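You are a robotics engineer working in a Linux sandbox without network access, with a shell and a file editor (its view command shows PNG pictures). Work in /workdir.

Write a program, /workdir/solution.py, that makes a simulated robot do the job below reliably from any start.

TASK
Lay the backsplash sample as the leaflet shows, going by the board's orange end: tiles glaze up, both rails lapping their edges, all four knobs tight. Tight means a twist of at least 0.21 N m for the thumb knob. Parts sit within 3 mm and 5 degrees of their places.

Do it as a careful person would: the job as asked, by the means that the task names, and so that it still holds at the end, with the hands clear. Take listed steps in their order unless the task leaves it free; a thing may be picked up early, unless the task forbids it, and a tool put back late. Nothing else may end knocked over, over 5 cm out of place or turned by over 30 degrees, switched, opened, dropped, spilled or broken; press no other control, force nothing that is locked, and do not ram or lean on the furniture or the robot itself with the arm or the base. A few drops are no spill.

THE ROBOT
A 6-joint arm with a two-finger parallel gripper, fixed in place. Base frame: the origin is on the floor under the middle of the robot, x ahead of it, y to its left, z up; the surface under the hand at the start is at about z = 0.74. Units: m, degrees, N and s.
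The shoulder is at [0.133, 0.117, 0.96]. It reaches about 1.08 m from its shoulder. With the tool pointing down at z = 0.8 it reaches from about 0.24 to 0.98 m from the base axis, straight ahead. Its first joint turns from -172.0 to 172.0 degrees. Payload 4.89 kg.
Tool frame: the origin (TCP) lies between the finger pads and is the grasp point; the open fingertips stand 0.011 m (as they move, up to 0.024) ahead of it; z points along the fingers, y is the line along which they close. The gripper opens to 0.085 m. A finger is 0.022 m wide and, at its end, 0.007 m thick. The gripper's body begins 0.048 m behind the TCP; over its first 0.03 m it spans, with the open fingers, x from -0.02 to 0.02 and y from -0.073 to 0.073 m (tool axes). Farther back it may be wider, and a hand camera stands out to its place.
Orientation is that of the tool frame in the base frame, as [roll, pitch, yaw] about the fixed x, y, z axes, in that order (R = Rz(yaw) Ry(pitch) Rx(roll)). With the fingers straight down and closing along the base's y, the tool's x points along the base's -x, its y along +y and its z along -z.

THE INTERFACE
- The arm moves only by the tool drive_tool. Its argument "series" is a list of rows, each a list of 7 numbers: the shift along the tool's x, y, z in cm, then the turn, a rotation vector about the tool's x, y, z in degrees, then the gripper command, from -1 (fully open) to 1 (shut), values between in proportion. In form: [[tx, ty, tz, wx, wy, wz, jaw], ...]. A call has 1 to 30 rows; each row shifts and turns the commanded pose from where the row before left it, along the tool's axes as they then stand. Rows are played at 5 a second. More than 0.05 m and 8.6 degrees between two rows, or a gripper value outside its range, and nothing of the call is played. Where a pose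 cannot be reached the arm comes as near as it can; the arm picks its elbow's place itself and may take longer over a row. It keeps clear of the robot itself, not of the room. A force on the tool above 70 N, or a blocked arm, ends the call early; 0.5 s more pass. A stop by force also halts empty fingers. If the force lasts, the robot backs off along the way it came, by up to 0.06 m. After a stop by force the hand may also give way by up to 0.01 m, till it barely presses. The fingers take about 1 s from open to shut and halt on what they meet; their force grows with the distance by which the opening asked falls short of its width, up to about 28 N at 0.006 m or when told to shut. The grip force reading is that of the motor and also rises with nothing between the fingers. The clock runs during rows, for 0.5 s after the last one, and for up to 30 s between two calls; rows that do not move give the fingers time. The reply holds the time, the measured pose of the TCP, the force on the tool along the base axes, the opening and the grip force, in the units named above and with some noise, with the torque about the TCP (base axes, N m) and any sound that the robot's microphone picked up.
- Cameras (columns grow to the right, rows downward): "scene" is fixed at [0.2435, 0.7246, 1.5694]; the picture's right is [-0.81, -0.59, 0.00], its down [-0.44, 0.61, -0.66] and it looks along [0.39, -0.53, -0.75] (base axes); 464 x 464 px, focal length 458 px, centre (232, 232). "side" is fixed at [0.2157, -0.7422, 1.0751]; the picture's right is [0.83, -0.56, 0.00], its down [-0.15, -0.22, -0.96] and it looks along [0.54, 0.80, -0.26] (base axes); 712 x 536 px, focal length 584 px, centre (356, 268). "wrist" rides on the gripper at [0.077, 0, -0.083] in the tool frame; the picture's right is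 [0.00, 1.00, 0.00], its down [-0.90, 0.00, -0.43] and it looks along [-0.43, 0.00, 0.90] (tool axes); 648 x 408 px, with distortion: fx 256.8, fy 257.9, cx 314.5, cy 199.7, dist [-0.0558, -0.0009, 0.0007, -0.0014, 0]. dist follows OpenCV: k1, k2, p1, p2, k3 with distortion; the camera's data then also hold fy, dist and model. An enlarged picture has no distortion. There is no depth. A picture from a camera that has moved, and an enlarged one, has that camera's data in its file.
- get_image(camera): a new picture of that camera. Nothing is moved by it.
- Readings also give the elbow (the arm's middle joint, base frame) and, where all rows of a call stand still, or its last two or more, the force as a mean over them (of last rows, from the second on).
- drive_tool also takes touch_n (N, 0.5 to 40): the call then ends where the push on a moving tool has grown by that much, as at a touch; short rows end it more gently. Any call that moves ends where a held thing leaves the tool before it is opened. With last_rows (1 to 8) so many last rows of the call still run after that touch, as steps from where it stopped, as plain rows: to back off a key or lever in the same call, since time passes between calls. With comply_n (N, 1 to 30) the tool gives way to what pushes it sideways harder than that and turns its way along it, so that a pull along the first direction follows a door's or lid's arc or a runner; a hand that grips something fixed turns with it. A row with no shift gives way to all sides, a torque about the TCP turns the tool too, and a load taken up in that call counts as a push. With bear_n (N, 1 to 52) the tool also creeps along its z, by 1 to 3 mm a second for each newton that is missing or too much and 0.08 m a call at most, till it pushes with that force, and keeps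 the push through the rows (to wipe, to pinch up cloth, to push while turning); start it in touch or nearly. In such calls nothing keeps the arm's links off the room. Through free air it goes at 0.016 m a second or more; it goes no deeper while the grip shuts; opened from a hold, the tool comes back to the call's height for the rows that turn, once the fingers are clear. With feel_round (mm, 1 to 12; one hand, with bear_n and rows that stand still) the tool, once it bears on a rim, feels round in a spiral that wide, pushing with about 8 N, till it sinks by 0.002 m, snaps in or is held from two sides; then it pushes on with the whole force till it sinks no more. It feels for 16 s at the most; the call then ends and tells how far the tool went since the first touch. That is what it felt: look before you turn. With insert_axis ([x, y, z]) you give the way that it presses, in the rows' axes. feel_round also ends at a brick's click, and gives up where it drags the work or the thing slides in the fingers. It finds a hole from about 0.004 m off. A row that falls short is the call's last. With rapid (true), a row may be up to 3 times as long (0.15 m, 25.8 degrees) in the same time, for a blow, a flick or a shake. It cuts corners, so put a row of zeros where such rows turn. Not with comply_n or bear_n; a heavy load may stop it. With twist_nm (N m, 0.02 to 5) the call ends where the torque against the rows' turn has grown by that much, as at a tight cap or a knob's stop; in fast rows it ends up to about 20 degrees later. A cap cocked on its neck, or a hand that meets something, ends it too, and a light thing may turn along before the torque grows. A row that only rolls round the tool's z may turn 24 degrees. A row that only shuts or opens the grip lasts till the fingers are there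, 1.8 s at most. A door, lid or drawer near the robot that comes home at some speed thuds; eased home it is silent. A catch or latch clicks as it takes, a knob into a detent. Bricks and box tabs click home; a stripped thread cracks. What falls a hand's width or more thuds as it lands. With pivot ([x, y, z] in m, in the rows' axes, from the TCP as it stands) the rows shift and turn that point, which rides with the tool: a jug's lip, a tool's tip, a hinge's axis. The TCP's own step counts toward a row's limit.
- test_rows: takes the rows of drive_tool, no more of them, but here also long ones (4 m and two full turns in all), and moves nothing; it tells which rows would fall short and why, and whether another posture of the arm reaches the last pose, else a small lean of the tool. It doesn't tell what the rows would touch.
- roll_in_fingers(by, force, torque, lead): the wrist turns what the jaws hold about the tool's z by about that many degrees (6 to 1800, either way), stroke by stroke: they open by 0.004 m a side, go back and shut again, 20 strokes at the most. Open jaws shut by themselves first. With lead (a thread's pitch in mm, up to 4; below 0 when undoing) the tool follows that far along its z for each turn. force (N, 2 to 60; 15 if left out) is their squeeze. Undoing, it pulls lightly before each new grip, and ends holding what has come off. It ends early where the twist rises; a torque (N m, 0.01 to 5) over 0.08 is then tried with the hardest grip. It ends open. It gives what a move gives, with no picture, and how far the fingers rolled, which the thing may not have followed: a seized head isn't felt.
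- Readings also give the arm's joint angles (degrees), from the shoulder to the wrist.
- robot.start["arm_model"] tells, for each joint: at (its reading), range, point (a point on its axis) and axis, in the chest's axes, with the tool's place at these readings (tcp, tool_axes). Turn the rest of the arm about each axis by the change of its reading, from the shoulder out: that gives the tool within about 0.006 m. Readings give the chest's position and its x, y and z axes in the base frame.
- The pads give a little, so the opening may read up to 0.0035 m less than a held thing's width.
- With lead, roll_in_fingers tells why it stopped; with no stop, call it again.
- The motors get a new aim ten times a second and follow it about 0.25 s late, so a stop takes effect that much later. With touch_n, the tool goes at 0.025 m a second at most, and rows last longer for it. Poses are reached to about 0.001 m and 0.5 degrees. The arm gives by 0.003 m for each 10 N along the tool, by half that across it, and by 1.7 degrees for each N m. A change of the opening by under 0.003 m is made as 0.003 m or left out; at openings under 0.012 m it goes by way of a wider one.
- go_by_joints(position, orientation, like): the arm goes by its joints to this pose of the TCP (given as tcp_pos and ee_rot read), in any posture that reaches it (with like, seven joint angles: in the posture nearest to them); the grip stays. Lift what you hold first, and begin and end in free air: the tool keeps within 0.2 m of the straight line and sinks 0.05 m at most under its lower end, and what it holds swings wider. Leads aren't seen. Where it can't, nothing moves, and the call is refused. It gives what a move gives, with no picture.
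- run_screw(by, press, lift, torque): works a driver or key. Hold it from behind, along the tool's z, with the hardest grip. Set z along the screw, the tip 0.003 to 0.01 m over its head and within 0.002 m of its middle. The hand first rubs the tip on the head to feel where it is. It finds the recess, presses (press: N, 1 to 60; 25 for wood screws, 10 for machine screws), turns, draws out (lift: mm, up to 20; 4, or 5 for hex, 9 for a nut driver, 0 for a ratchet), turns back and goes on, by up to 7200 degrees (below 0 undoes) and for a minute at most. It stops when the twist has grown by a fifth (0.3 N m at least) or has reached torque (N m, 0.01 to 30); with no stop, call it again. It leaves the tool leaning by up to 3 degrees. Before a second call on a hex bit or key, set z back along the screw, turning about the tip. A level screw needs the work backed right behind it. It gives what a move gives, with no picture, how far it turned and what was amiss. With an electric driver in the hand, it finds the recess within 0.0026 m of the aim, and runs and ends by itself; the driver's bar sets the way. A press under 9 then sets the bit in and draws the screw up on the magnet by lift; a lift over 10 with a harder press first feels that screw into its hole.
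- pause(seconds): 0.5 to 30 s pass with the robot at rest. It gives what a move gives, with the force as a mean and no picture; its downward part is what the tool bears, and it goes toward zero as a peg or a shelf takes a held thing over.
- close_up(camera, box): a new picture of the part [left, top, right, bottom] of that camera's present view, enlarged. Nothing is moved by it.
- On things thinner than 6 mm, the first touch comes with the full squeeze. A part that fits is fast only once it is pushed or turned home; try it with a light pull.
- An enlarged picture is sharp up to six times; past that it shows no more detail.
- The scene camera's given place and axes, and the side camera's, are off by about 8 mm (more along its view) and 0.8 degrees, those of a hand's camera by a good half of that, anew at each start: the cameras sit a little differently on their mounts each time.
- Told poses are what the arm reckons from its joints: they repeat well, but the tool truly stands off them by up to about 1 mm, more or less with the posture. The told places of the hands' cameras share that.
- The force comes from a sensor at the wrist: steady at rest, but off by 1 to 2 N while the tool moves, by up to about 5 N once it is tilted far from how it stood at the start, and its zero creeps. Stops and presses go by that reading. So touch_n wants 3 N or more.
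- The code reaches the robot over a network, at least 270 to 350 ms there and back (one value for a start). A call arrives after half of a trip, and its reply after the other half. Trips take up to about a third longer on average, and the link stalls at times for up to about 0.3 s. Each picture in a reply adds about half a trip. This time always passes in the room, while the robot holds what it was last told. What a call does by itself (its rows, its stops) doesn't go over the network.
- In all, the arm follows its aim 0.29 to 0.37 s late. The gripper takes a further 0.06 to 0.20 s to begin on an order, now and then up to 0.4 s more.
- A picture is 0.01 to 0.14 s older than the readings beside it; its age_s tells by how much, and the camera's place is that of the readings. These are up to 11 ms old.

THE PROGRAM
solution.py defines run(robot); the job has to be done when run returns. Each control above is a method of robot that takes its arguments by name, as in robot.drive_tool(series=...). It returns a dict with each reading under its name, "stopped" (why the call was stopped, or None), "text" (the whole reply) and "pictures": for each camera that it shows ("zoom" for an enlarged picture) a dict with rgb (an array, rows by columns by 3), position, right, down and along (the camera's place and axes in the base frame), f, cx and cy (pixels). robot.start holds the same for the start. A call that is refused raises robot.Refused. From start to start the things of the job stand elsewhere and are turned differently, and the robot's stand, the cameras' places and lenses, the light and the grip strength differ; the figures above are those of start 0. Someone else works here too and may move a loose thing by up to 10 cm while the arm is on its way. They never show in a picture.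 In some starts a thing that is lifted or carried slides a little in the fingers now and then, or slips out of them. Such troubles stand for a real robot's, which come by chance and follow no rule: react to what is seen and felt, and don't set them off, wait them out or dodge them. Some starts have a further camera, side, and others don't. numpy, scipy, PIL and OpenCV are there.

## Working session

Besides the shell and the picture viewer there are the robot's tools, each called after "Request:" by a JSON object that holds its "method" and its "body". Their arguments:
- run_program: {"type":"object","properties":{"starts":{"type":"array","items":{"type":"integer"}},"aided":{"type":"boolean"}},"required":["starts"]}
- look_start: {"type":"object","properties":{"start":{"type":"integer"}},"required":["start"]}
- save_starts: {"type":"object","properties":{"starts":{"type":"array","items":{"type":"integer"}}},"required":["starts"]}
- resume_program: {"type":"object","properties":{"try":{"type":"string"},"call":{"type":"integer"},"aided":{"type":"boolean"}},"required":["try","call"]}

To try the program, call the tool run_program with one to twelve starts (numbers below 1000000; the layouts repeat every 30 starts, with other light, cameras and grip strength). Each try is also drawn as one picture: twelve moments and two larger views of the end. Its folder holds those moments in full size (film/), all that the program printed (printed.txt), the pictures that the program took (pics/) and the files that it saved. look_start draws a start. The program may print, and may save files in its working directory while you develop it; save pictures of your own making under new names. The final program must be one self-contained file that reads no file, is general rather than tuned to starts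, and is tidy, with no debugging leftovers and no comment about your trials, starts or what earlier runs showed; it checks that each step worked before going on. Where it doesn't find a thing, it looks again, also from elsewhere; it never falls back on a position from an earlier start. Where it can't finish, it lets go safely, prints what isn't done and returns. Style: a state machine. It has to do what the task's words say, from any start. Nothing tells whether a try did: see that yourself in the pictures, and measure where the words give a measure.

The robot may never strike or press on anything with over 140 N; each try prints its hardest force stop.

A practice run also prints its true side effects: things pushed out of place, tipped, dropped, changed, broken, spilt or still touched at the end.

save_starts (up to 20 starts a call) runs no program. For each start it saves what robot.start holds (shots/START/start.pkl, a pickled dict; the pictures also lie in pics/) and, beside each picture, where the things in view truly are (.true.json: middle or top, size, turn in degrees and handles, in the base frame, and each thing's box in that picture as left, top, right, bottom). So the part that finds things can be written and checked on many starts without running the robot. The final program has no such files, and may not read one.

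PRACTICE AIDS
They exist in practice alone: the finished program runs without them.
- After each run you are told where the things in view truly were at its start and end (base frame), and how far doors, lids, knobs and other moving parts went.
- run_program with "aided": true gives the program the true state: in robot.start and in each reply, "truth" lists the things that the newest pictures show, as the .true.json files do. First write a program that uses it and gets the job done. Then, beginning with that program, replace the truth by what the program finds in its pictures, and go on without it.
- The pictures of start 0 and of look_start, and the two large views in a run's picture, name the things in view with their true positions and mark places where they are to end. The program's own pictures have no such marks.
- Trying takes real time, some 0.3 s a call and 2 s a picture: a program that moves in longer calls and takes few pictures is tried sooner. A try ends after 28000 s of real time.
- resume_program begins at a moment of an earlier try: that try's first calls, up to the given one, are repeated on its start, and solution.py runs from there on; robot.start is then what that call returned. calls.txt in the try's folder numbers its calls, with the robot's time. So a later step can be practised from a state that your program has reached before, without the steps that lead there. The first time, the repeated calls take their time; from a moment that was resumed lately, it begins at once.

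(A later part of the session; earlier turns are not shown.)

```bash
cd /workdir && sed -n 78,130p src/b_vision.py; cat src/e_table.py
```

```text
    return type(tables[0])(*[np.concatenate(column) for column in zip(*tables)])


def chosen(edges, keep):
    return Edges(*[column[keep] for column in edges])


def block_edges(xs, ys, eye, rounding, depth, far_step, near_step, near_weight, inset):
    """Outline of a block: the top's rounded edge where a side is hidden, else a line on the side."""
    edges = []
    corners = np.array([(xs[0], ys[0], 0), (xs[1], ys[0], 0), (xs[1], ys[1], 0), (xs[0], ys[1], 0)])
    for start, end in zip(corners, np.roll(corners, -1, axis=0)):
        along = unit(end - start)
        outward = np.cross(along, UP)
        beyond = (eye - start) @ outward
        if beyond > 0.1 * eye[2]:
            shift, step, weight = -depth * UP, near_step, near_weight
        else:
            grazing = unit(eye[2] * outward - beyond * UP)
            shift, step, weight = rounding * (grazing - outward - UP), far_step, 1.0
        edges.append(straight_edge(start + inset * along + shift, end - inset * along + shift,
                                   outward, step, weight))
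    return edges


def part_edges(kind, eye):
    """The edges of a part that show from the eye, all in the part's frame."""
    length, width, _ = SIZE[kind]
    bloom = BLOOM if kind in ("liner", "white", "rail") else 0.0
    xs, ys = [(-size / 2 - bloom, size / 2 + bloom) for size in (length, width)]
    if kind in TILES:
        clay_shows = 0.02 if kind == "liner" else 0.4  # in shade, clay is as dark as the black glaze
        return joined(block_edges(xs, ys, eye, GLAZE_ROUND, CLAY_SHOWS_FROM, ANY_STEP, REDDER, clay_shows, 0.003))
    if kind == "rail":
        holes = [round_edge([x, y, 0.0], RAIL_HOLE_RADIUS - BLOOM, BRIGHTER, 2.0) for x, y in RAIL_HOLES]
        return joined(block_edges(xs, ys, eye, 0.0, 0.0, ANY_STEP, ANY_STEP, 0.5, 0.002) + holes)
    rim = round_edge(np.zeros(3), width / 2, BRIGHTER, 2.0, 72)
    facing = rim.outward @ eye > width / 2
    rim.points[facing, 2] = -KNOB_GRIP_HEIGHT
    rim.weight[facing] *= 0.3
    return joined([rim, round_edge(np.zeros(3), KNOB_BORE_RADIUS, ANY_STEP, 2.0)])


def held_edges(kind, eye):
    """A held part's edges. A tile's nearer ones count for more: its far end is easily taken for a rib."""
    edges = part_edges(kind, eye)
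    distance = np.linalg.norm(edges.points - eye, axis=1)
    return edges._replace(weight=edges.weight * (distance.min() / distance) ** (4 if kind in TILES else 0))


def prism(outline, top, bottom, rounding=0.0, warm=False):
    """A convex piece of a part: its faces, and points along its edges with the two faces at each."""
    upper, lower = [np.column_stack([outline[:, :2], np.full(len(outline), z)]) for z in (top, bottom)]
# ---------------------------------------------------------------------------------------------
# What lies where, and how a part can be got at
# ---------------------------------------------------------------------------------------------

# A grasp's tool frame and its attitude, in which the part is to be set down, are in the part's frame.
Grasp = namedtuple("Grasp", "tool width opening attitude cost")
Plan = namedtuple("Plan", "cost part grasp shift blockers")

GRIP_DEPTH, SHALLOW_DEPTHS, LEANING_DEPTH = 0.0085, (0.006, 0.0045, 0.0036), 0.0105
ANY_LEADS = {"knob": (0.0,), "blue": (0.0, 0.01, -0.01), "rail": (0.0, 0.02, -0.02, 0.04, -0.04),
             **dict.fromkeys(("liner", "green", "white"), (0.0, 0.012, -0.012, 0.03, -0.03))}
FINGER_PLAY, WIDE_PLAY = 0.006, 0.016
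LEAFLET_MARGIN, WRIST_ROOM = 0.012, 0.11
BLOCKER_COST = 0.3
SUNK = 0.004
SHOVE = 0.06
LEAST_ROOM, AMPLE_ROOM = 0.006, 0.026
NO_SHIFT = np.zeros((1, 3))
DRAGS = np.array([length * heading(angle) for length in np.arange(0.008, 0.22, 0.008)
                  for angle in range(0, 360, 10)])


def hand_bodies(opening):
    return [*gripper_bodies(opening), CAMERA_AND_WRIST]


def hand_points(opening):
    return np.vstack(hand_bodies(opening))


def turns_for(kind, attitude):
    """The ways round in which the fingers can close on a part's upper face."""
    return range(0, 360, min(180, SAME_AFTER[kind]) if attitude[2, 2] else 180)


def straight_grasps(kind, attitude, leads, shallow=False):
    """Grasps square to the upper face, led off its middle toward the camera."""
    face, (length, width, height) = upper_face(kind, attitude)
    depth, play = (height / 2 + 0.003, FINGER_PLAY + 0.002) if kind == "knob" else (GRIP_DEPTH, FINGER_PLAY)
    choices = itertools.product(turns_for(kind, attitude), leads, (depth, *(SHALLOW_DEPTHS if shallow else ())))
    return [Grasp(face.nudged(np.zeros(3), turn * UP) @ Frame([-lead, 0.0, tip_ahead(width) - reach], FINGERS_DOWN),
                  width, width + play, attitude, 0.5 * abs(lead) + 10 * (depth - reach))
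            for turn, lead, reach in choices if abs(lead) < length / 2]


def turning_grasps(part):
    """Leaning grasps for a quarter turn about the fingers' line: upright if that does it, else on end."""
    lean = 45 if SIZE[part.kind][0] > 0.1 else 55  # a short part on end leaves the camera little room
    for lying in (UPRIGHT, part.attitude):
        face, (_, width, _) = upper_face(part.kind, lying)
        grasps = []
        for turn in turns_for(part.kind, lying):
            corner = face.nudged(-LEANING_DEPTH * UP, turn * UP)
            tool = (corner @ Frame(np.zeros(3), FINGERS_DOWN @ rotation([0.0, lean, 0.0]))).nudged(
                [FINGER_HALF_WIDTH, 0.0, -tip_ahead(width)])
            _, across, ahead = (part.frame @ tool).R[2]
            if ahead < -0.4 and abs(across) < 0.4:
                attitude = UPRIGHT if lying is UPRIGHT else corner.R @ rotation([0.0, 90.0, 0.0])
                grasps.append(Grasp(tool, width, min(WIDE_OPEN, width + WIDE_PLAY), attitude, abs(across)))
        if grasps:
            break
    return grasps


def grasp_pose(part, grasp):
    tool = part.frame @ grasp.tool
    return pose_of(tool, bearing_of(tool.p))


def askew(pose):
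    """How far the wrist is rolled from its middle."""
    return abs(pose.yaw - bearing_of(pose.p))


def leads_for(slot):
    """How far off its middle a part may be gripped."""
    if slot.kind == "rail":
        return (0.04,)  # brings the nearer hole into the camera's view
    if slot.kind in ("knob", "blue"):
        return (0.0,)
    by_stud = any(abs(slot.x - x) < 0.02 and abs(slot.y - y) < 0.05 for x, y in STUDS)
    return (0.012, -0.012) if by_stud else (0.0, 0.012, -0.012)


class Table:
    """The board, the leaflet, the loose parts and the laid ones."""

    def __init__(self):
        self.z = TABLE_Z
        self.outline = self.board = self.leaflet = None
        self.loose, self.laid, self.misled = [], [], []

    @property
    def open_slots(self):
        return [slot for slot in SLOTS if slot not in self.laid]

    def seat(self, slot):
        return self.board @ seat_of(slot)

    def laid_bodies(self, but=None):
        return [self.seat(slot).outer(body_of(slot.kind)) for slot in self.laid if slot != but]

    def stud_bodies(self):
        return [self.board.outer(stud) for stud in STUD_BODIES]

    def board_body(self):
        return self.board.outer(BOARD_BODY + RIB_HEIGHT * UP * (BOARD_BODY[:, 2:] == 0))

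    def bodies(self, but=None):
        """The board, what is on it and the loose parts."""
        return [self.board_body(), *self.stud_bodies(), *self.laid_bodies(but),
                *[part.body for part in self.loose if part is not but]]

    def obstacles(self, but=None):
        """Bodies with the loose parts that they belong to (None for what stays put)."""
        fixed = [self.board_body(), self.leaflet.outer(LEAFLET_BODY), *self.stud_bodies(), *self.laid_bodies()]
        return [(body, None) for body in fixed] + [(part.body, part) for part in self.loose if part is not but]

    def lies_flat(self, part):
        """Whether a part lies on the bare table, the right way up."""
        return part.upright and part.body[:, 2].max() < self.z + SIZE[part.kind][2] + 0.002

    def is_raised(self, part):
        return part.body[:, 2].min() > self.z + 0.002

    def admits(self, part):
        """Whether a part can lie like this, without being sunk into the table or anything fixed on it."""
        stuff = np.vstack([piece.points + share * (piece.points.mean(axis=0) - piece.points)
                           for piece in PIECES[part.kind] for share in (0.0, 0.5)])
        stuff = self.board.inner(part.frame.outer(stuff))
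        for box in (BOARD_BODY, *[seat_of(slot).outer(body_of(slot.kind)) for slot in self.laid]):
            if ((stuff > box.min(axis=0) + [SUNK, SUNK, -1]) & (stuff < box.max(axis=0) - SUNK)).all(axis=1).any():
                return False
        studs = self.board.outer([(x, y, z) for x, y in STUDS for z in np.arange(0, STUD_HEIGHT - SUNK, 0.003)])
        return part.body[:, 2].min() > self.z - SUNK and not encloses(part.kind, part.frame.inner(studs))

    def knows(self, part):
        """Whether a sighting is just another one of a known part."""
        place, raised = part.top.p, self.is_raised(part)
        for other in self.loose + [Part(slot.kind, self.seat(slot)) for slot in self.laid]:
            x, y, _ = abs(other.top.inner(place))
            alike = (other.kind == part.kind and x < max(0.023, SIZE[part.kind][0] / 4) and y < 0.023
                     and abs(wrap(part.top.angle - other.top.angle, min(180, SAME_AFTER[part.kind]))) < 20)
            if other is not part and (alike or not raised and gap(place[None], other.body)[0] < 0):
                return True
        return False

    def missing(self):
        """How many parts of each kind are neither laid nor known to lie loose."""
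        return Counter(slot.kind for slot in self.open_slots) - Counter(part.kind for part in self.loose)

    def sightings(self, mosaic, rise, on_board, upset):
        """Scores and parts for all that looks like a missing kind, lying this high over the table."""
        board = cells_under(self.board_body())
        allowed = (cv2.dilate(board, np.ones((21, 21))) > 0 if on_board
                   else cv2.erode(cells_under(self.outline), np.ones((21, 21) if rise else (9, 9))) > board)
        return [(score, resting(kind, attitude, x, y, self.z + rise, angle))
                for kind in self.missing() for attitude in (attitudes_of(kind) if upset else [UPRIGHT])
                for score, x, y, angle in
                mosaic.find_parts(kind, attitude, mosaic.looks_of(kind, attitude, on_board), allowed)]

    def doubt(self, part):
        """What speaks against a sighting: that the like has misled here before, or that black parts are near."""
        place, black = part.top.p, [slot for slot in self.laid if slot.kind in ("liner", "knob")]
        by_black = part.kind == "knob" and any(
            gap(place[None], self.seat(slot).outer(body_of(slot.kind)))[0] < 0.015 for slot in black)
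        return (0.15 * sum(np.linalg.norm((place - spot)[:2]) < 0.015 for spot in self.misled) + 0.2 * by_black
                + 0.05 * (not part.upright) + 0.05 * self.is_raised(part))

    def take_in(self, sightings, least):
        """Takes the best sightings for the missing parts."""
        rated = [(score - self.doubt(part), part) for score, part in sightings]
        for score, part in sorted(rated, key=lambda sighting: -sighting[0]):
            if score > least and part.kind in self.missing() and part not in self.loose and not self.knows(part):
                self.loose.append(part)

    def slot_under(self, part):
        """The open slot that a loose part nearly lies in, if any."""
        for slot in self.open_slots:
            off = self.seat(slot).inverse() @ part.frame
            if (slot.kind == part.kind and part.upright and np.linalg.norm(off.p[:2]) < 0.007 and abs(off.p[2]) < 0.015
                    and abs(wrap(off.angle, SAME_AFTER[slot.kind])) < 8):
                return slot
        return None

    def travel_floor(self):
        """The height above which hand and load pass over everything but the leaflet."""
        if self.board is None:
            return self.z + 0.06
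        return max(body[:, 2].max() for body in self.bodies()) + 0.007

    def clear_of_leaflet(self, pose, points):
        if self.leaflet is None:
            return True
        return (leaflet_distance(self.leaflet, pose.outer(points)) > LEAFLET_MARGIN
                and leaflet_distance(self.leaflet, np.array(pose.wrist()[1:])) > 0.065 + LEAFLET_MARGIN)

    def allows(self, pose, points, floor=0.0):
        """Whether the arm reaches the pose, these points of the tool being clear and above a floor."""
        return (pose.within_reach() and self.clear_of_leaflet(pose, points)
                and pose.outer(points)[:, 2].min() >= floor and pose.wrist()[1][2] > self.z + WRIST_ROOM)

    def lets_pass(self, pose, opening, but, shift=NO_SHIFT[0]):
        """Whether the hand can come down to the pose and make the shift, meeting no part but the given one."""
        for body, piece in itertools.product(self.bodies(but), hand_bodies(opening)):
            low = below(pose.outer(piece), body[:, 2].max() + 0.002)
            if len(low) and gap(low, body, [shift], swept=True)[0] < 0.001:
                return False
        return True

    def can_reach(self, pose, points, part):
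        """Whether the arm can come down to this pose at a part, and lift it from there."""
        lift = max(self.travel_floor(), part.body[:, 2].max() + 0.007) - pose.outer(points)[:, 2].min()
        return self.allows(pose, points, self.z + 0.0005) and self.allows(pose.shifted(lift * UP), points)

    def has_room(self, pose, opening, part):
        return self.can_reach(pose, hand_points(opening), part) and self.lets_pass(pose, opening, part)

    def turning_grasp(self, part):
        """The best grasp with room for it that brings an upset part nearer to upright, if there is one."""
        choices = [(grasp_pose(part, grasp), grasp) for grasp in ([] if part.upright else turning_grasps(part))]
        choices.sort(key=lambda choice: choice[1].cost + 0.0005 * askew(choice[0]))
        return next((grasp for pose, grasp in choices if self.has_room(pose, grasp.opening, part)), None)

    def bears(self, body, shifts, margin):
        """For each shift, whether the body's middle lies on the table, that far from its edge."""
        return np.array([cv2.pointPolygonTest(self.outline, tuple(place), True) > margin
                         for place in (body.mean(axis=0) + shifts)[:, :2].tolist()])

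    def plan(self, part, leads, shifts, keep=()):
        """The cheapest way to a grasp: a drag by one of the shifts, after clearing other parts away."""
        body, length = part.body, np.linalg.norm(shifts, axis=1)
        moving, bottom = length > 0, body[:, 2].min()
        others = [(other, owner) for other, owner in self.obstacles(part)
                  if gap(body, other)[0] < length.max() + 0.04]
        price = np.array([np.inf if owner is None or owner in keep
                          else BLOCKER_COST * (1.5 if owner.kind == "rail" else 1) for _, owner in others])
        crossed = np.zeros((len(others), len(shifts)), bool)
        for row, (other, _) in zip(crossed, others):
            if moving.any() and other[:, 2].max() > bottom + 0.002:
                row |= gap(body, other, shifts, swept=True) < min(0.005, gap(body, other)[0] - 0.0005)
        base = np.where(~moving | self.bears(body, shifts, 0.04), length + 0.05 * moving, np.inf)
        best = Plan(np.inf, part, None, None, [])
        for grasp in straight_grasps(part.kind, part.attitude, leads, not self.lies_flat(part)):
            pose, points = grasp_pose(part, grasp), hand_points(grasp.opening)
            fingers = [pose.outer(finger[finger[:, 2] > 0]) for finger in finger_bodies(grasp.opening)]
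            if askew(pose) > 135 or np.vstack(fingers)[:, 2].min() < self.z + 0.001:
                continue
            blocked = crossed.copy()
            for finger, (row, (other, _)) in itertools.product(fingers, zip(blocked, others)):
                if other[:, 2].max() > finger[:, 2].min() - 0.0005:
                    row |= gap(finger, other, shifts) < np.where(moving, 0.007, 0.0012)
            costs = base + np.where(blocked, price[:, None], 0).sum(axis=0) + 0.00005 * askew(pose) + grasp.cost
            costs[radius_of(pose.p + shifts) > UPRIGHT_REACH - 0.012 * moving] = np.inf
            for index in np.argsort(costs):
                if costs[index] >= best.cost:
                    break
                if self.can_reach(pose.shifted(shifts[index]), points, part):
                    blockers = [owner for hit, (_, owner) in zip(blocked[:, index], others) if hit]
                    best = Plan(costs[index], part, grasp, shifts[index] if moving[index] else None, blockers)
        return best

    def best_plan(self, parts, leads, keep=()):
        """The plan for the part that is easiest to get; it has no grasp if none is to be had."""
        for shifts in (NO_SHIFT, np.vstack([NO_SHIFT, DRAGS])):
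            best = min((self.plan(part, leads, shifts, keep) for part in parts), key=lambda plan: plan.cost)
            if best.cost < BLOCKER_COST:
                break
        return best

    def shoves(self, part):
        """The shifts by which a part may be shoved; first those that pass the studs and roll it upright."""
        body, outward = part.body, heading(bearing_of(part.frame.p))
        rated = []
        for turn in (90, 270, 0, 180):
            shift = SHOVE * heading(part.top.angle + turn)
            if (self.bears(body, shift[None], 0.04)[0] and leaflet_distance(self.leaflet, body + shift) > LEAFLET_MARGIN
                    and radius_of(part.frame.p + shift) < max(UPRIGHT_REACH, radius_of(part.frame.p))):
                barred = any(gap(body, stud, [shift / 3], swept=True)[0] < 0 for stud in self.stud_bodies())
                rated.append((barred, turn % 180 == 0, shift @ (part.frame.R[:, 2] + 0.2 * outward), turn, shift))
        return [rating[-1] for rating in sorted(rated)]

    def free_spots(self, part, attitude, reserved=()):
        """The part set down on the bare table in an attitude: the nearer and the roomier, the earlier."""
        places = lattice(np.arange(0.3, 1.0, 0.012), np.arange(-0.8, 0.96, 0.012), (0.0,))
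        farthest = UPRIGHT_REACH - (0.03 if attitude[2, 2] > 0.5 else 0.12)
        places = places[(radius_of(places) < farthest) & (radius_of(places) > 0.4)]
        spots, present = [], angle_of(part.frame.R @ attitude[:, 1]) - 90
        for angle in range(0, 360, 15 if part.kind == "rail" else 45):
            body, free = resting(part.kind, attitude, 0.0, 0.0, self.z, angle).body, places
            for corner in body[::max(1, len(body) // 8)]:
                free = free[self.bears(corner[None], free, 0.015 if part.kind == "rail" else 0.035)]
            room = np.full(len(free), AMPLE_ROOM)
            for other in [other for other, _ in self.obstacles()] + list(reserved):
                room = np.minimum(room, gap(body, other, free))
                free, room = free[room > LEAST_ROOM], room[room > LEAST_ROOM]
            costs = (np.linalg.norm(free[:, :2] - part.frame.p[:2], axis=1) + 30 * (AMPLE_ROOM - room)
                     + 0.0005 * abs(wrap(angle - present)))
            spots += [(cost, x, y, angle) for cost, (x, y, _) in zip(costs, free)]
        return (resting(part.kind, attitude, x, y, self.z, angle) for _, x, y, angle in sorted(spots))
```

```bash
cd /workdir && cat src/f_hand.py
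```

```text
# ---------------------------------------------------------------------------------------------
# The hand at work
# ---------------------------------------------------------------------------------------------

WHOLE_VIEW, CLOSE_VIEW = (0, 0, 648, 408), (108, 10, 540, 282)
LOAD_VIEWS = {"rail": (0, 0, 648, 408), "knob": (214, 160, 414, 320), **dict.fromkeys(TILES, (60, 20, 588, 380))}
PRESS, SHOVE_N = 0.002, 9


def visits(places, part):
    """Notes the part's place among the places. Tells how often it had been noted before."""
    places.append(part.body.mean(axis=0))
    return sum(np.linalg.norm(places[-1] - place) < 0.006 for place in places[:-1])


class Hand:
    """Travels over the table, looks, grips, sets down, drags and shoves."""

    def __init__(self, arm, table):
        self.arm, self.table = arm, table
        self.load = None  # the part that is held, in the tool's frame
        self.grasp = None
        self.shunned = []  # spots where the load couldn't be set down
        self.shoved = []  # places where parts were shoved

    def points(self):
        points = hand_points(self.arm.width)
        if self.load is None:
            return points
        body = body_of(self.load.kind)
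        return np.vstack([points, *[self.load.frame.outer(body * [share, 1, 1]) for share in (1, 0.7, 0.4)]])

    def over(self, pose, points=None):
        """The pose raised to the height for travel."""
        lowest = pose.outer(self.points() if points is None else points)[:, 2].min()
        return pose.shifted(max(0.0, self.table.travel_floor() - lowest) * UP)

    def rise(self):
        above = self.over(self.arm.pose)
        if above.p[2] > self.arm.pose.p[2] + 0.001:
            self.arm.move(above, 0.015)

    def rise_and_grip(self, opening):
        if opening != self.arm.opening:
            self.rise()
            self.arm.grip(opening)

    def travel(self, goal):
        """Goes to the place over the goal, drawing back and up where the leaflet is in the way."""
        start, end = self.over(self.arm.pose), self.over(goal)
        points, floor = self.points(), self.table.travel_floor() - 0.003
        step = 0.035 if self.load is None else 0.025
        routes = []
        for back, up in itertools.product((0.0, 0.04, 0.08, 0.14, 0.22, 0.3), (0.0, 0.03, 0.08)):
            bends = [pose.shifted(up * UP - back * heading(bearing_of(pose.p))) for pose in (start, end)]
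            stops = [start, *(bends if back or up else []), end]
            route = [self.over(pose, points) for here, there in zip(stops, stops[1:])
                     for pose in here.steps_to(there, step)]
            routes.append((sum(not self.table.allows(pose, points, floor) for pose in route), route))
            if not routes[-1][0]:
                break
        lift = self.arm.pose.steps_to(start, 0.015) if start.p[2] > self.arm.pose.p[2] + 0.001 else []
        self.arm.follow(lift + min(routes, key=lambda route: route[0])[1])

    def descend(self, pose, points, tolerance):
        """Comes down to the pose through what should be free air, and settles there."""
        if self.arm.move(pose, 0.005, TOUCH_N + 1.5):
            raise Trouble("something is in the way under the hand")
        self.arm.settle(pose, points, tolerance)

    def look_at(self, point, turn=0.0, distance=0.105):
        """A close picture of a point, leaning the tool as far as reach and leaflet ask for."""
        self.rise_and_grip(WIDE_OPEN)
        bearing, points = bearing_of(point), hand_points(WIDE_OPEN)
        for farther, lean, swing in itertools.product((0.0, 0.05, 0.1), range(0, 41, 8), (0, 25, -25, 50, -50)):
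            pose = Pose(point, bearing + turn, leaning(lean, bearing + swing))
            pose = pose.shifted(-(distance + farther) * pose.R[:, 2])
            if self.table.allows(pose, points, self.table.travel_floor()):
                self.travel(pose)
                return self.arm.look(CLOSE_VIEW)
        raise Trouble("a place is out of the hand camera's reach")

    def pick(self, part, grasp):
        """Grips a part; over an upright one, a last picture corrects the aim."""
        arm = self.arm
        self.travel(grasp_pose(part, grasp))
        arm.grip(grasp.opening)
        if part.upright:
            view = arm.look(LOAD_VIEWS["rail" if part.kind == "rail" else "blue"])
            covers = self.table.bodies(part)[1:] if self.table.lies_flat(part) else []
            fit = fit_part([view], part.kind, part.frame, LYING, 0.003, covers)
            if fit.support < 0.5:
                raise Trouble(f"the {part.kind} part is no longer in its place")
            part.frame = fit.frame
        pose, fingers = grasp_pose(part, grasp), np.vstack(finger_bodies(grasp.opening))
        self.descend(pose.shifted((part.body[:, 2].max() + 0.002 - pose.outer(fingers)[:, 2].min()) * UP),
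                     fingers, 0.0005)
        if arm.move(pose, 0.002, TOUCH_N):
            raise Trouble(f"the fingers land on something at the {part.kind} part")
        arm.grip(0.0)
        if not -0.0036 < arm.width - grasp.width < 0.0022:
            raise Trouble(f"the {part.kind} part isn't in the fingers as it should be")
        self.load, self.grasp, self.shunned = Part(part.kind, grasp.tool.inverse()), grasp, []
        self.load.frame.p[2] = arm.tool.inner(part.frame.p)[2]
        self.table.loose.remove(part)

    def holds(self):
        return self.load is not None and self.arm.opening == 0 and self.arm.width > 0.008

    def see_load(self, view):
        """How the load sits in the fingers, by this picture."""
        kind = self.load.kind
        spread = (0.004, 0.0015, 1e-5, 1e-3, 1e-3, 1e-3 if kind == "knob" else 1.0)
        fit = fit_edges([view], lambda eye: held_edges(kind, eye), view.tool @ self.load.frame, spread, 0.003)
        if not self.holds() or fit.support < CONVINCING:
            raise Trouble(f"the {kind} part has slid in the fingers")
        return view.tool.inverse() @ fit.frame

    def pose_for(self, place):
        """The tool's pose that puts the load on the place; None if the arm can't get there."""
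        pose, points = pose_of(place @ self.load.frame.inverse(), bearing_of(place.p)), self.points()
        return pose if all(self.table.allows(stop, points) for stop in (pose, self.over(pose))) else None

    def release(self):
        self.arm.grip(max(self.arm.width + FINGER_PLAY, self.grasp.opening))
        self.load = None

    def park(self, reserved=()):
        """Sets the load down on a free spot of the table. Tells whether there was one."""
        table, load = self.table, Part(self.load.kind, self.arm.tool @ self.load.frame)
        for spot in table.free_spots(load, self.grasp.attitude, reserved):
            pose = self.pose_for(spot.frame)
            if (pose is None or any(np.linalg.norm(spot.frame.p - other) < 0.1 for other in self.shunned)
                    or not table.has_room(pose, self.grasp.opening, spot)
                    or not spot.upright and table.turning_grasp(spot) is None):
                continue
            self.shunned.append(spot.frame.p)
            self.travel(pose)
            if (self.arm.feel_down(pose) or 0.0) > 0.008 and len(self.shunned) < 3:
                continue
            self.release()
            spot.measured = not spot.upright
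            table.loose.append(spot)
            self.rise()
            return True
        return False

    def fingertip_pose(self, part, spots, shift):
        """A pose with the shut fingertips on one of the part's spots, free to make the shift."""
        points, top, bearing = hand_points(0.0), part.top, bearing_of(part.frame.p)
        along = wrap(top.angle - bearing, 180)
        stances = [(0, 0, roll) for roll in (along, 0, 90, -90)]
        for rolls in ((0, -160, 150), (90, -90)):
            stances += itertools.product((12, 20, 28, 35, 42, 48), (0, 20, -20, 40, -40), rolls)
        for spot, (lean, swing, roll) in itertools.product(spots, stances):
            pose = Pose(np.zeros(3), bearing + swing + roll, leaning(lean, bearing + swing))
            hand = pose.outer(points)
            pose = pose.shifted(top.outer(spot) - hand[hand[:, 2] < hand[:, 2].min() + 0.0005].mean(axis=0))
            stops = (pose, pose.shifted(shift), self.over(pose, points), self.over(pose.shifted(shift), points))
            if (all(self.table.allows(stop, points) for stop in stops)
                    and self.table.lets_pass(pose, 0.0, part, shift)):
                return pose
        return None

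    def touch(self, part, spots, shift=np.zeros(3)):
        """Touches a part with shut fingers. Gives how much higher than expected it is."""
        pose = self.fingertip_pose(part, spots, shift)
        if pose is None:
            raise Trouble(f"the fingertips can't get at the {part.kind} part")
        self.rise_and_grip(0.0)
        self.travel(pose)
        height = self.arm.feel_down(pose)
        if height is None:
            raise Trouble(f"the {part.kind} part isn't felt in its place")
        return height

    def drag(self, part, shift):
        """Slides a part along with the fingertips pressed on its top."""
        middle = np.array([0.0, RAIL_HOLES[0][1] if part.kind == "rail" and part.upright else 0.0, 0.0])
        ahead = unit(shift) @ part.top.R * upper_face(part.kind, part.attitude)[1] * [1, 1, 0]
        if abs(self.touch(part, [middle + share * ahead for share in (0.1, 0.0, 0.3)], shift)) > 0.007:
            raise Trouble(f"the {part.kind} part doesn't lie as it seemed to")
        pressed = self.arm.pose.shifted(-PRESS * UP)
        self.arm.follow([pressed, pressed, *pressed.steps_to(pressed.shifted(shift), 0.005)], pressing=True)
        part.frame, part.measured = Frame(part.frame.p + shift, part.frame.R), False
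        self.rise()

    def shove(self, part):
        """Sweeps the shut fingertips across a part's crest: another way each time that it has stayed put."""
        top, width = part.top, upper_face(part.kind, part.attitude)[1][1]
        crest = max(top.outer([(0.0, side * width / 2, 0.0) for side in (1, -1)]), key=lambda point: point[2])
        sweeps = []
        for shift in self.table.shoves(part):
            start = crest - (max((crest - part.body) @ unit(shift)) + 0.02) * unit(shift)
            pose = self.fingertip_pose(part, [top.inner(start - depth * UP) for depth in (0.007, 0.004)], shift)
            sweeps += [] if pose is None else [(pose, shift)]
        if not sweeps:
            raise Trouble(f"no way shows to get at the {part.kind} part")
        pose, shift = sweeps[visits(self.shoved, part) % len(sweeps)]
        self.rise_and_grip(0.0)
        self.travel(pose)
        self.descend(pose, np.zeros((1, 3)), 0.001)
        self.arm.move(pose.shifted(shift), 0.004, SHOVE_N)
        self.rise()
```

```bash
cd /workdir && cat src/g_job.py
```

```text
# ---------------------------------------------------------------------------------------------
# The job
# ---------------------------------------------------------------------------------------------

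# Radius, height, lean and bearing of the tool for each picture of a survey.
SURVEY_STOPS = ([(0.56, 1.13, 0, bearing) for bearing in (-28, 6, 40)]
                + [(0.76, 1.10, 18, bearing) for bearing in (50, 28, 6, -16, -38)])
# Place along the board, turn and distance for each close picture of it.
BOARD_STOPS = [(-0.11, 0, 0.15), (0.11, 0, 0.15), (0.03, 90, 0.15), (0.0, 0, 0.09), (-0.03, -90, 0.15)]
SEATED_HEIGHT, SEATED_SHIFT = 0.0013, 0.0022
KNOB_TORQUE, KNOB_PITCH_MM = 0.3, 1.25
MOST_TROUBLES, MOST_TRIES, MOST_RESEATS, MOST_ALIGNMENTS = 14, 70, 5, 3
MOSAIC_HEIGHT, SURE_SIGHTING, FAINT_SIGHTING = 0.011, 0.66, 0.42
# Where a fallen part is sought, too: how high it lies over the table, and whether on the board.
RAISED_LEVELS = [(0.015, False), (BOARD_THICK + 0.003, True), (BOARD_THICK + 0.014, True),
                 (BOARD_THICK + STUD_HEIGHT, True)]


class Job:
    """The state machine: each state is a method that returns the next state."""

    def __init__(self, robot):
        self.arm, self.table = Arm(robot), Table()
        self.hand = Hand(self.arm, self.table)
        self.views, self.surveys, self.sightings, self.upset = [], 0, [], set()
        self.calibrated = self.mapped = False
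        self.slot, self.plan, self.reserved, self.no_room = SLOTS[0], None, [], set()
        self.tight, self.reviewed, self.doubts = set(), 0, []
        self.troubles, self.tries, self.reseats, self.alignments = Counter(), Counter(), 0, 0
        self.attempted = []

    def run(self):
        state = self.survey
        while state is not None:
            try:
                state = state()
            except Trouble as trouble:
                print(f"{state.__name__}: {trouble}")
                self.troubles[self.slot] += 1
                self.mapped, self.reviewed, self.doubts = False, 0, []
                state = self.recover if self.troubles[self.slot] <= MOST_TROUBLES else self.give_up

    # ----- finding things

    def survey(self):
        """Photographs the whole table from above, from other places each time."""
        self.hand.rise_and_grip(WIDE_OPEN)
        if self.table.leaflet is None:
            self.arm.move(self.arm.pose.shifted((SURVEY_STOPS[0][1] - self.arm.pose.p[2]) * UP))
        self.views, aside = [], (0, 7, -7)[self.surveys % 3]
        self.surveys += 1
        for radius, height, lean, bearing in SURVEY_STOPS:
            place = SHOULDER + radius * heading(bearing + aside) + (height - SHOULDER[2]) * UP
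            self.hand.travel(Pose(place, bearing + aside, leaning(lean, bearing + aside)))
            self.views.append(self.arm.look(WHOLE_VIEW))
        return self.find_board

    def find_board(self):
        table = self.table
        if table.leaflet is None:
            self.find_leaflet()
        floor = table.z + BOARD_THICK
        found = Mosaic(self.views, floor).find_board()
        if found is not None:
            table.board = level(*found[0], floor, found[1])
        elif table.board is None:
            raise Trouble("the board doesn't show")
        return self.measure_board if self.calibrated else self.calibrate

    def find_leaflet(self):
        found = Mosaic(self.views, self.table.z).find_leaflet()
        if found is None:
            raise Trouble("the leaflet doesn't show")
        self.table.leaflet = level(*found[0], self.table.z, found[1])

    def board_views(self, stops):
        return [self.hand.look_at(self.table.board.outer([along, 0.0, 0.0]), turn, distance)
                for along, turn, distance in stops]

    def covers(self, view, but=None):
        """What may hide the board or a part on it."""
        load = [] if self.hand.load is None else [view.tool.outer(self.hand.load.body)]
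        return self.table.bodies(but)[1:] + load

    def fit_board(self, views, reach, support):
        """Corrects the board's pose from the views. Tells whether the board is there."""
        spread = (reach / 6, reach / 6, 1e-5, 1e-3, 1e-3, 80 * reach)
        fit = fit_edges(views, board_edges, self.table.board, spread, reach, self.covers(views[0]))
        if fit.support > support:
            self.table.board = fit.frame
        return fit.support > support

    def shows_laid(self, views, slot):
        seat = self.table.seat(slot)
        fit = fit_part(views, slot.kind, seat, LYING, 0.003, self.covers(views[0], slot))
        return fit.support > 0.45 and abs(seat.inner(fit.frame.p)).max() < SEATED_SHIFT

    def calibrate(self):
        """Measures the camera's mount on the board's ribs, and the board's height by touch."""
        table, views = self.table, self.board_views(BOARD_STOPS)
        fit, mount = fit_mount(views, table.board, self.arm.mount)
        if fit.support < CONVINCING:
            table.board = None
            raise Trouble("the board's ribs don't fit the pictures")
        table.board = fit.frame
        pocket = Part("blue", table.board.nudged([SLOTS[1].x, SLOTS[1].y, 0.0]))
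        pose = Pose(pocket.frame.p + tip_ahead(0.0) * UP, bearing_of(pocket.frame.p))
        self.arm.grip(0.0)
        self.hand.travel(pose)
        height = self.arm.feel_down(pose, 0.01)
        if height is None or abs(height) > 0.008:
            raise Trouble("the board isn't felt where it shows")
        table.z += height
        fit, self.arm.mount = fit_mount(views, table.board.nudged(height * UP), mount)
        table.board, self.calibrated = fit.frame, True
        for view in self.views:
            view.remount(self.arm.mount)
        self.find_leaflet()
        return self.map_parts

    def measure_board(self):
        views = self.board_views(BOARD_STOPS[:2])
        if not (self.fit_board(views, 0.016, 0.3) and self.fit_board(views, 0.004, 0.6)):
            raise Trouble("the board's ribs don't fit the pictures")
        return self.map_parts

    def map_parts(self):
        """Finds the loose parts in the survey: flat on the table or, failing that, anywhere and any way up."""
        table, covers = self.table, [self.table.leaflet.outer(LEAFLET_BODY)]
        mosaic = Mosaic(self.views, table.z + MOSAIC_HEIGHT, covers)
        table.loose, table.outline = [], mosaic.table_outline(table.board)
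        table.take_in(table.sightings(mosaic, 0.0, False, upset=False), SURE_SIGHTING)
        self.sightings = table.sightings(mosaic, 0.0, False, upset=True)
        for rise, on_board in RAISED_LEVELS if table.missing() else []:
            mosaic = Mosaic(self.views, table.z + MOSAIC_HEIGHT + rise, covers)
            self.sightings += table.sightings(mosaic, rise, on_board, upset=True)
        table.take_in(self.sightings, FAINT_SIGHTING)
        self.mapped = True
        return self.choose

    # ----- getting hold of a part

    def choose(self):
        """Takes up the leaflet's next step, once all that is laid has been found in order."""
        table = self.table
        if not self.mapped:
            return self.survey
        for part in table.loose:
            if table.slot_under(part) is not None and self.reseats < MOST_RESEATS:
                self.doubts.append(table.slot_under(part))
                table.loose.remove(part)
                break
        if self.doubts:
            self.slot = self.doubts.pop(0)
            return self.check_knob if self.slot.kind == "knob" else self.check
        due = [slot for slot in SLOTS if slot not in table.laid or slot.kind == "knob" and slot not in self.tight]
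        tidy = all(table.lies_flat(part) for part in table.loose)
        if tidy and self.reviewed != len(table.laid) and (not due or due[0].kind == "rail"):
            return self.review
        if not due:
            return self.finish
        self.slot = due[0]
        self.tries[self.slot] += 1
        if self.tries[self.slot] > MOST_TRIES:
            return self.give_up
        if max(radius_of(table.board.outer([x, y, 0.0])) for x, y in STUDS) > UPRIGHT_REACH:
            return self.pull_board
        return self.check_knob if self.slot in table.laid else self.make_plan

    def make_plan(self):
        """Picks the part to handle next: one that lies on something, one in the way, or the one due."""
        table, self.reserved = self.table, []
        keep = [part for part in table.loose if (self.slot, part.kind) in self.no_room]
        strays = sorted((part for part in table.loose if not table.lies_flat(part)),
                        key=lambda part: (part.measured, -part.body[:, 2].max()))
        parts = strays[:1] or [part for part in table.loose if part.kind == self.slot.kind]
        if not parts:
            table.misled = []
            raise Trouble(f"no {self.slot.kind} part shows")
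        if strays and not strays[0].measured:
            self.plan = Plan(0.0, strays[0], None, None, [])
            return self.inspect
        if strays:
            self.reserved.append(table.board_body())
            self.plan = Plan(0.0, strays[0], table.turning_grasp(strays[0]), None, [])
            if self.plan.grasp is not None or strays[0].tipped:
                return self.approach
        self.plan = table.best_plan(parts, ANY_LEADS[parts[0].kind] if strays else leads_for(self.slot), keep)
        while self.plan.blockers:
            body, shift, blocker = self.plan.part.body, self.plan.shift, self.plan.blockers[0]
            keep.append(self.plan.part)
            self.reserved.append(body if shift is None else np.vstack([body, body + shift]))
            self.plan = table.best_plan([blocker], ANY_LEADS[blocker.kind], keep)
        return self.approach if self.plan.part.measured else self.inspect

    def pull_board(self):
        """Draws one end of the board nearer, by its near stud, till the far stud is within reach."""
        table, arm = self.table, self.arm
        x, y = max(STUDS, key=lambda stud: radius_of(table.board.outer([*stud, 0.0])))
        far, near = [table.board.outer([x, side * y, STUD_HEIGHT - 0.009]) for side in (1, -1)]
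        shift = (radius_of(far) - UPRIGHT_REACH + 0.004) * heading(bearing_of(far) + 180)
        pose = Pose(near + tip_ahead(0.01) * UP, angle_of(-shift))
        self.hand.travel(pose)
        arm.grip(0.02)
        self.hand.descend(pose, np.zeros((1, 3)), 0.001)
        arm.grip(0.0)
        if arm.width < STUD_RADIUS:
            raise Trouble("the stud isn't in the fingers")
        arm.move(pose.shifted(shift), 0.003, pressing=True)
        arm.grip(0.02)
        self.mapped = False
        return self.survey

    def inspect(self):
        """Measures the planned part, and its neighbours, from close by."""
        table, part = self.table, self.plan.part
        ends = (-0.12, 0.12) if part.kind == "rail" else (0.0,)
        views = [self.hand.look_at(part.top.outer([end, 0.0, 0.0])) for end in ends]
        fit, least = None, CONVINCING
        if table.lies_flat(part) and part.kind not in self.upset:
            fit = best_fit(views, part, table.bodies(part)[1:])
        if fit is None or fit.support < least:
            views += [self.hand.look_at(part.top.p, turn) for turn in (-70, 70)]
            fit, least = search_pose(views, part, table), PLAUSIBLE
        sighted, stray = part.top.p, not table.lies_flat(part)
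        self.sightings = [(score, other) for score, other in self.sightings
                          if other.kind != part.kind or np.linalg.norm((other.top.p - sighted)[:2]) > 0.012]
        part.frame, part.measured = fit.frame, True
        if fit.support < least or not has_colour(views, part.kind, fit.frame) or table.knows(part):
            table.misled.append(sighted)
            table.loose.remove(part)
            if not stray:
                raise Trouble(f"the {part.kind} part isn't where it was seen")
            table.take_in(self.sightings, FAINT_SIGHTING)
            return self.choose
        for other in table.loose:
            if other is not part and table.lies_flat(other) and gap(part.body, other.body)[0] < 0.04:
                fit = fit_part(views, other.kind, other.frame, LYING, 0.006, table.bodies(other)[1:])
                other.frame = fit.frame if fit.support > CONVINCING else other.frame
        return self.choose

    def approach(self):
        """Grips or drags the planned part; it is shoved if it gives no grip, or two attempts left it in place."""
        if self.plan.grasp is None or visits(self.attempted, self.plan.part) % 3 == 2:
            return self.shove
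        return self.pick if self.plan.shift is None else self.drag

    def shove(self):
        self.hand.shove(self.plan.part)
        self.upset.add(self.plan.part.kind)
        self.mapped = False
        return self.survey

    def drag(self):
        self.hand.drag(self.plan.part, self.plan.shift)
        return self.choose

    def pick(self):
        self.hand.pick(self.plan.part, self.plan.grasp)
        self.alignments = 0
        return self.park if self.reserved else self.align

    def park(self):
        if not self.hand.park(self.reserved):
            self.no_room.add((self.slot, self.plan.part.kind))
            raise Trouble(f"the table has no room for the {self.plan.part.kind} part")
        return self.choose

    # ----- laying it

    def fingers_meet(self, pose, bodies):
        """Whether the fingers, as they open at the pose, are over any of the bodies."""
        fingers = [pose.outer(finger) for finger in finger_bodies(self.hand.grasp.opening)]
        return any(gap(finger, body)[0] < 0.001 for finger in fingers for body in bodies)

    def seat_pose(self):
        poses = [self.hand.pose_for(self.table.seat(self.slot).nudged(np.zeros(3), turn * UP))
                 for turn in range(0, 360, SAME_AFTER[self.slot.kind])]
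        poses = [pose for pose in poses if pose is not None and not self.fingers_meet(pose, self.table.stud_bodies())]
        if not poses:
            raise Trouble(f"the {self.slot.kind} part can't be laid with this grip")
        return min(poses, key=askew)

    def grip_depth(self):
        return tip_ahead(self.arm.width) - self.hand.load.frame.p[2]

    def align(self):
        """Brings the load just over its seat, measuring it and the board on the way down."""
        hand, kind = self.hand, self.slot.kind
        hand.travel(self.seat_pose())
        view = self.arm.look(LOAD_VIEWS[kind])
        hand.load.frame = hand.see_load(view)
        around = [self.arm.look(WHOLE_VIEW) if kind == "knob" else view]
        if not self.fit_board(around, 0.003, 0.5) and not any(self.shows_laid(around, slot) for slot in self.table.laid):
            raise Trouble("the board is no longer in its place")
        gate = {"rail": STUD_HEIGHT + 0.0015, "knob": STUD_HEIGHT - SIZE["rail"][2] + 0.0015}.get(
            kind, max(self.grip_depth() + 0.0008, RIB_HEIGHT + 0.0015))
        marks = body_of(kind) * ([0.75, 0, 1] if kind == "rail" else 1)
        hand.descend(self.seat_pose().shifted(gate * UP), hand.load.frame.outer(marks), 0.0003)
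        slide = hand.see_load(self.arm.look(LOAD_VIEWS[kind])).outer(marks) - hand.load.frame.outer(marks)
        self.alignments += 1
        return self.align if abs(slide).max() > 0.0012 and self.alignments < MOST_ALIGNMENTS else self.lower

    def lower(self):
        """Lets the load down as far as the fingers can go, and lets go of it."""
        arm, kind, pose = self.arm, self.slot.kind, self.seat_pose()
        if kind == "knob":
            return self.thread
        hemmed = self.fingers_meet(pose, self.table.laid_bodies())
        if kind == "rail" or not hemmed:
            rest = self.grip_depth() + SIZE["blue"][2] - SIZE[kind][2] if hemmed else 0.0
            for _ in range(3 if kind == "rail" else 1):  # a rail that binds on a stud takes another push
                height = arm.feel_down(pose.shifted(rest * UP)) or 0.0
                if height < 0.002:
                    break
            if height > 0.006:
                raise Trouble(f"the {kind} part doesn't go down")
            arm.move(arm.pose.shifted(0.001 * UP))
        self.hand.release()
        self.reseats = 0
        return self.check

    def check(self):
        """Sees and feels whether the part lies in its seat; one that rests on a rib is slid home."""
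        table, slot, seat = self.table, self.slot, self.table.seat(self.slot)
        if slot in table.laid:
            table.laid.remove(slot)
        spots = [(x, RAIL_HOLES[0][1], 0.0) for x in (-0.09, 0.09)] if slot.kind == "rail" else [np.zeros(3)]
        views = [self.hand.look_at(seat.outer(spot), 0, 0.07) for spot in spots]
        fit = fit_part(views, slot.kind, seat, LYING, 0.005, self.covers(views[0]))
        if fit.support < CONVINCING and slot.kind != "rail":
            fit = best_fit(views, Part(slot.kind, seat), self.covers(views[0]))
        self.reseats += 1
        if fit.support < 0.5:
            raise Trouble(f"the {slot.kind} part doesn't show in its seat")
        part, off = Part(slot.kind, fit.frame), (seat.p - fit.frame.p) * [1, 1, 0]
        height = max(self.hand.touch(part, [spot]) for spot in spots)
        if height < SEATED_HEIGHT and abs(off @ seat.R).max() < SEATED_SHIFT:
            table.laid.append(slot)
            self.reseats = 0
            return self.choose
        if slot.kind == "rail" or self.reseats >= MOST_RESEATS:
            raise Trouble(f"the {slot.kind} part doesn't go into its seat")
        self.hand.drag(part, off + 0.002 * unit(off))
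        return self.check

    def thread(self):
        """Feels the held knob onto its stud and starts it."""
        arm, gate, seat = self.arm, self.arm.pose, self.seat_pose()
        stud_top = STUD_HEIGHT - SIZE["rail"][2]
        for offset in [np.zeros(3), *ring(0.0008, 0.0, 6)]:
            if offset.any():
                arm.move(gate.shifted(offset))
                arm.settle(gate.shifted(offset), np.zeros((1, 3)), 0.0003)
            height = arm.feel_down(seat.shifted(offset + (stud_top - 0.003) * UP))
            if height is not None and height < 0.0012:
                self.hand.load = None
                self.table.laid.append(self.slot)
                return self.turn_knob
        raise Trouble("the knob doesn't go onto its stud")

    def turn_knob(self):
        reply = self.arm.roll(by=1800, force=15, torque=KNOB_TORQUE, lead=KNOB_PITCH_MM)
        if "torque asked" in (reply["stopped"] or ""):
            self.tight.add(self.slot)
        self.arm.move(Pose(self.arm.pose.p + 0.014 * UP, self.arm.pose.yaw))
        return self.check_knob

    def check_knob(self):
        """Sees the knob on its stud and feels how far down it is; till it is tight, grips it anew."""
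        table, slot, seat = self.table, self.slot, self.table.seat(self.slot)
        if slot in table.laid:
            table.laid.remove(slot)
        tight, height = slot in self.tight, self.hand.touch(Part("knob", seat), [np.zeros(3)])
        self.tight.discard(slot)
        knob = Part("knob", seat.nudged(height * UP))
        self.hand.rise_and_grip(0.044)
        fit = fit_part([self.arm.look(CLOSE_VIEW)], "knob", knob.frame, LYING, 0.003)
        if fit.support < 0.5 or np.linalg.norm(fit.frame.p - knob.frame.p) > 0.003:
            raise Trouble("the knob doesn't show on its stud")
        table.laid.append(slot)
        if tight and height < SEATED_HEIGHT:
            self.tight.add(slot)
            return self.choose
        self.tries[slot] += 1
        if self.tries[slot] > MOST_TRIES:
            return self.give_up
        poses = [grasp_pose(Part("knob", fit.frame), grasp) for grasp in straight_grasps("knob", UPRIGHT, (0.0,))]
        self.hand.descend(min(poses, key=askew), np.zeros((1, 3)), 0.0004)
        return self.turn_knob

    def review(self):
        """Looks over all that is laid: before a rail covers the tiles' edges, and at the end."""
        table, views = self.table, self.board_views(BOARD_STOPS[:2])
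        if not self.fit_board(views, 0.004, 0.5):
            raise Trouble("the board is no longer in its place")
        self.doubts = [slot for slot in table.laid if not self.shows_laid(views, slot)]
        self.reviewed = len(table.laid)
        return self.choose

    # ----- troubles and the end

    def recover(self):
        """Frees the hand, so that the table can be surveyed afresh."""
        self.arm.wait(1.0)
        if self.hand.load is not None or self.arm.opening == 0 and self.arm.width > 0.003:
            self.upset.add(self.plan.part.kind)
        if self.hand.holds() and not self.hand.park():
            return self.give_up
        self.hand.load = None
        if self.arm.opening == 0 and self.arm.width > 0.003:
            self.arm.grip(self.arm.width + FINGER_PLAY)
        return self.survey

    def withdraw(self):
        self.hand.rise_and_grip(WIDE_OPEN)
        bearing = bearing_of(self.arm.pose.p)
        self.hand.travel(Pose(SHOULDER + 0.5 * heading(bearing) + 0.05 * UP, bearing))

    def finish(self):
        self.withdraw()
        print("The sample is laid.")

    def give_up(self):
        try:
            if self.hand.holds():
                self.arm.feel_down(self.arm.pose, self.arm.pose.p[2] - self.table.z)
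                self.hand.release()
            self.withdraw()
        except Trouble as trouble:
            print(f"give_up: {trouble}")
        left = Counter(slot.kind for slot in SLOTS
                       if slot not in (self.tight if slot.kind == "knob" else self.table.laid))
        print("Not done:", ", ".join(f"{count} {kind}" for kind, count in left.items()) or "the last check")


def run(robot):
    Job(robot).run()
```

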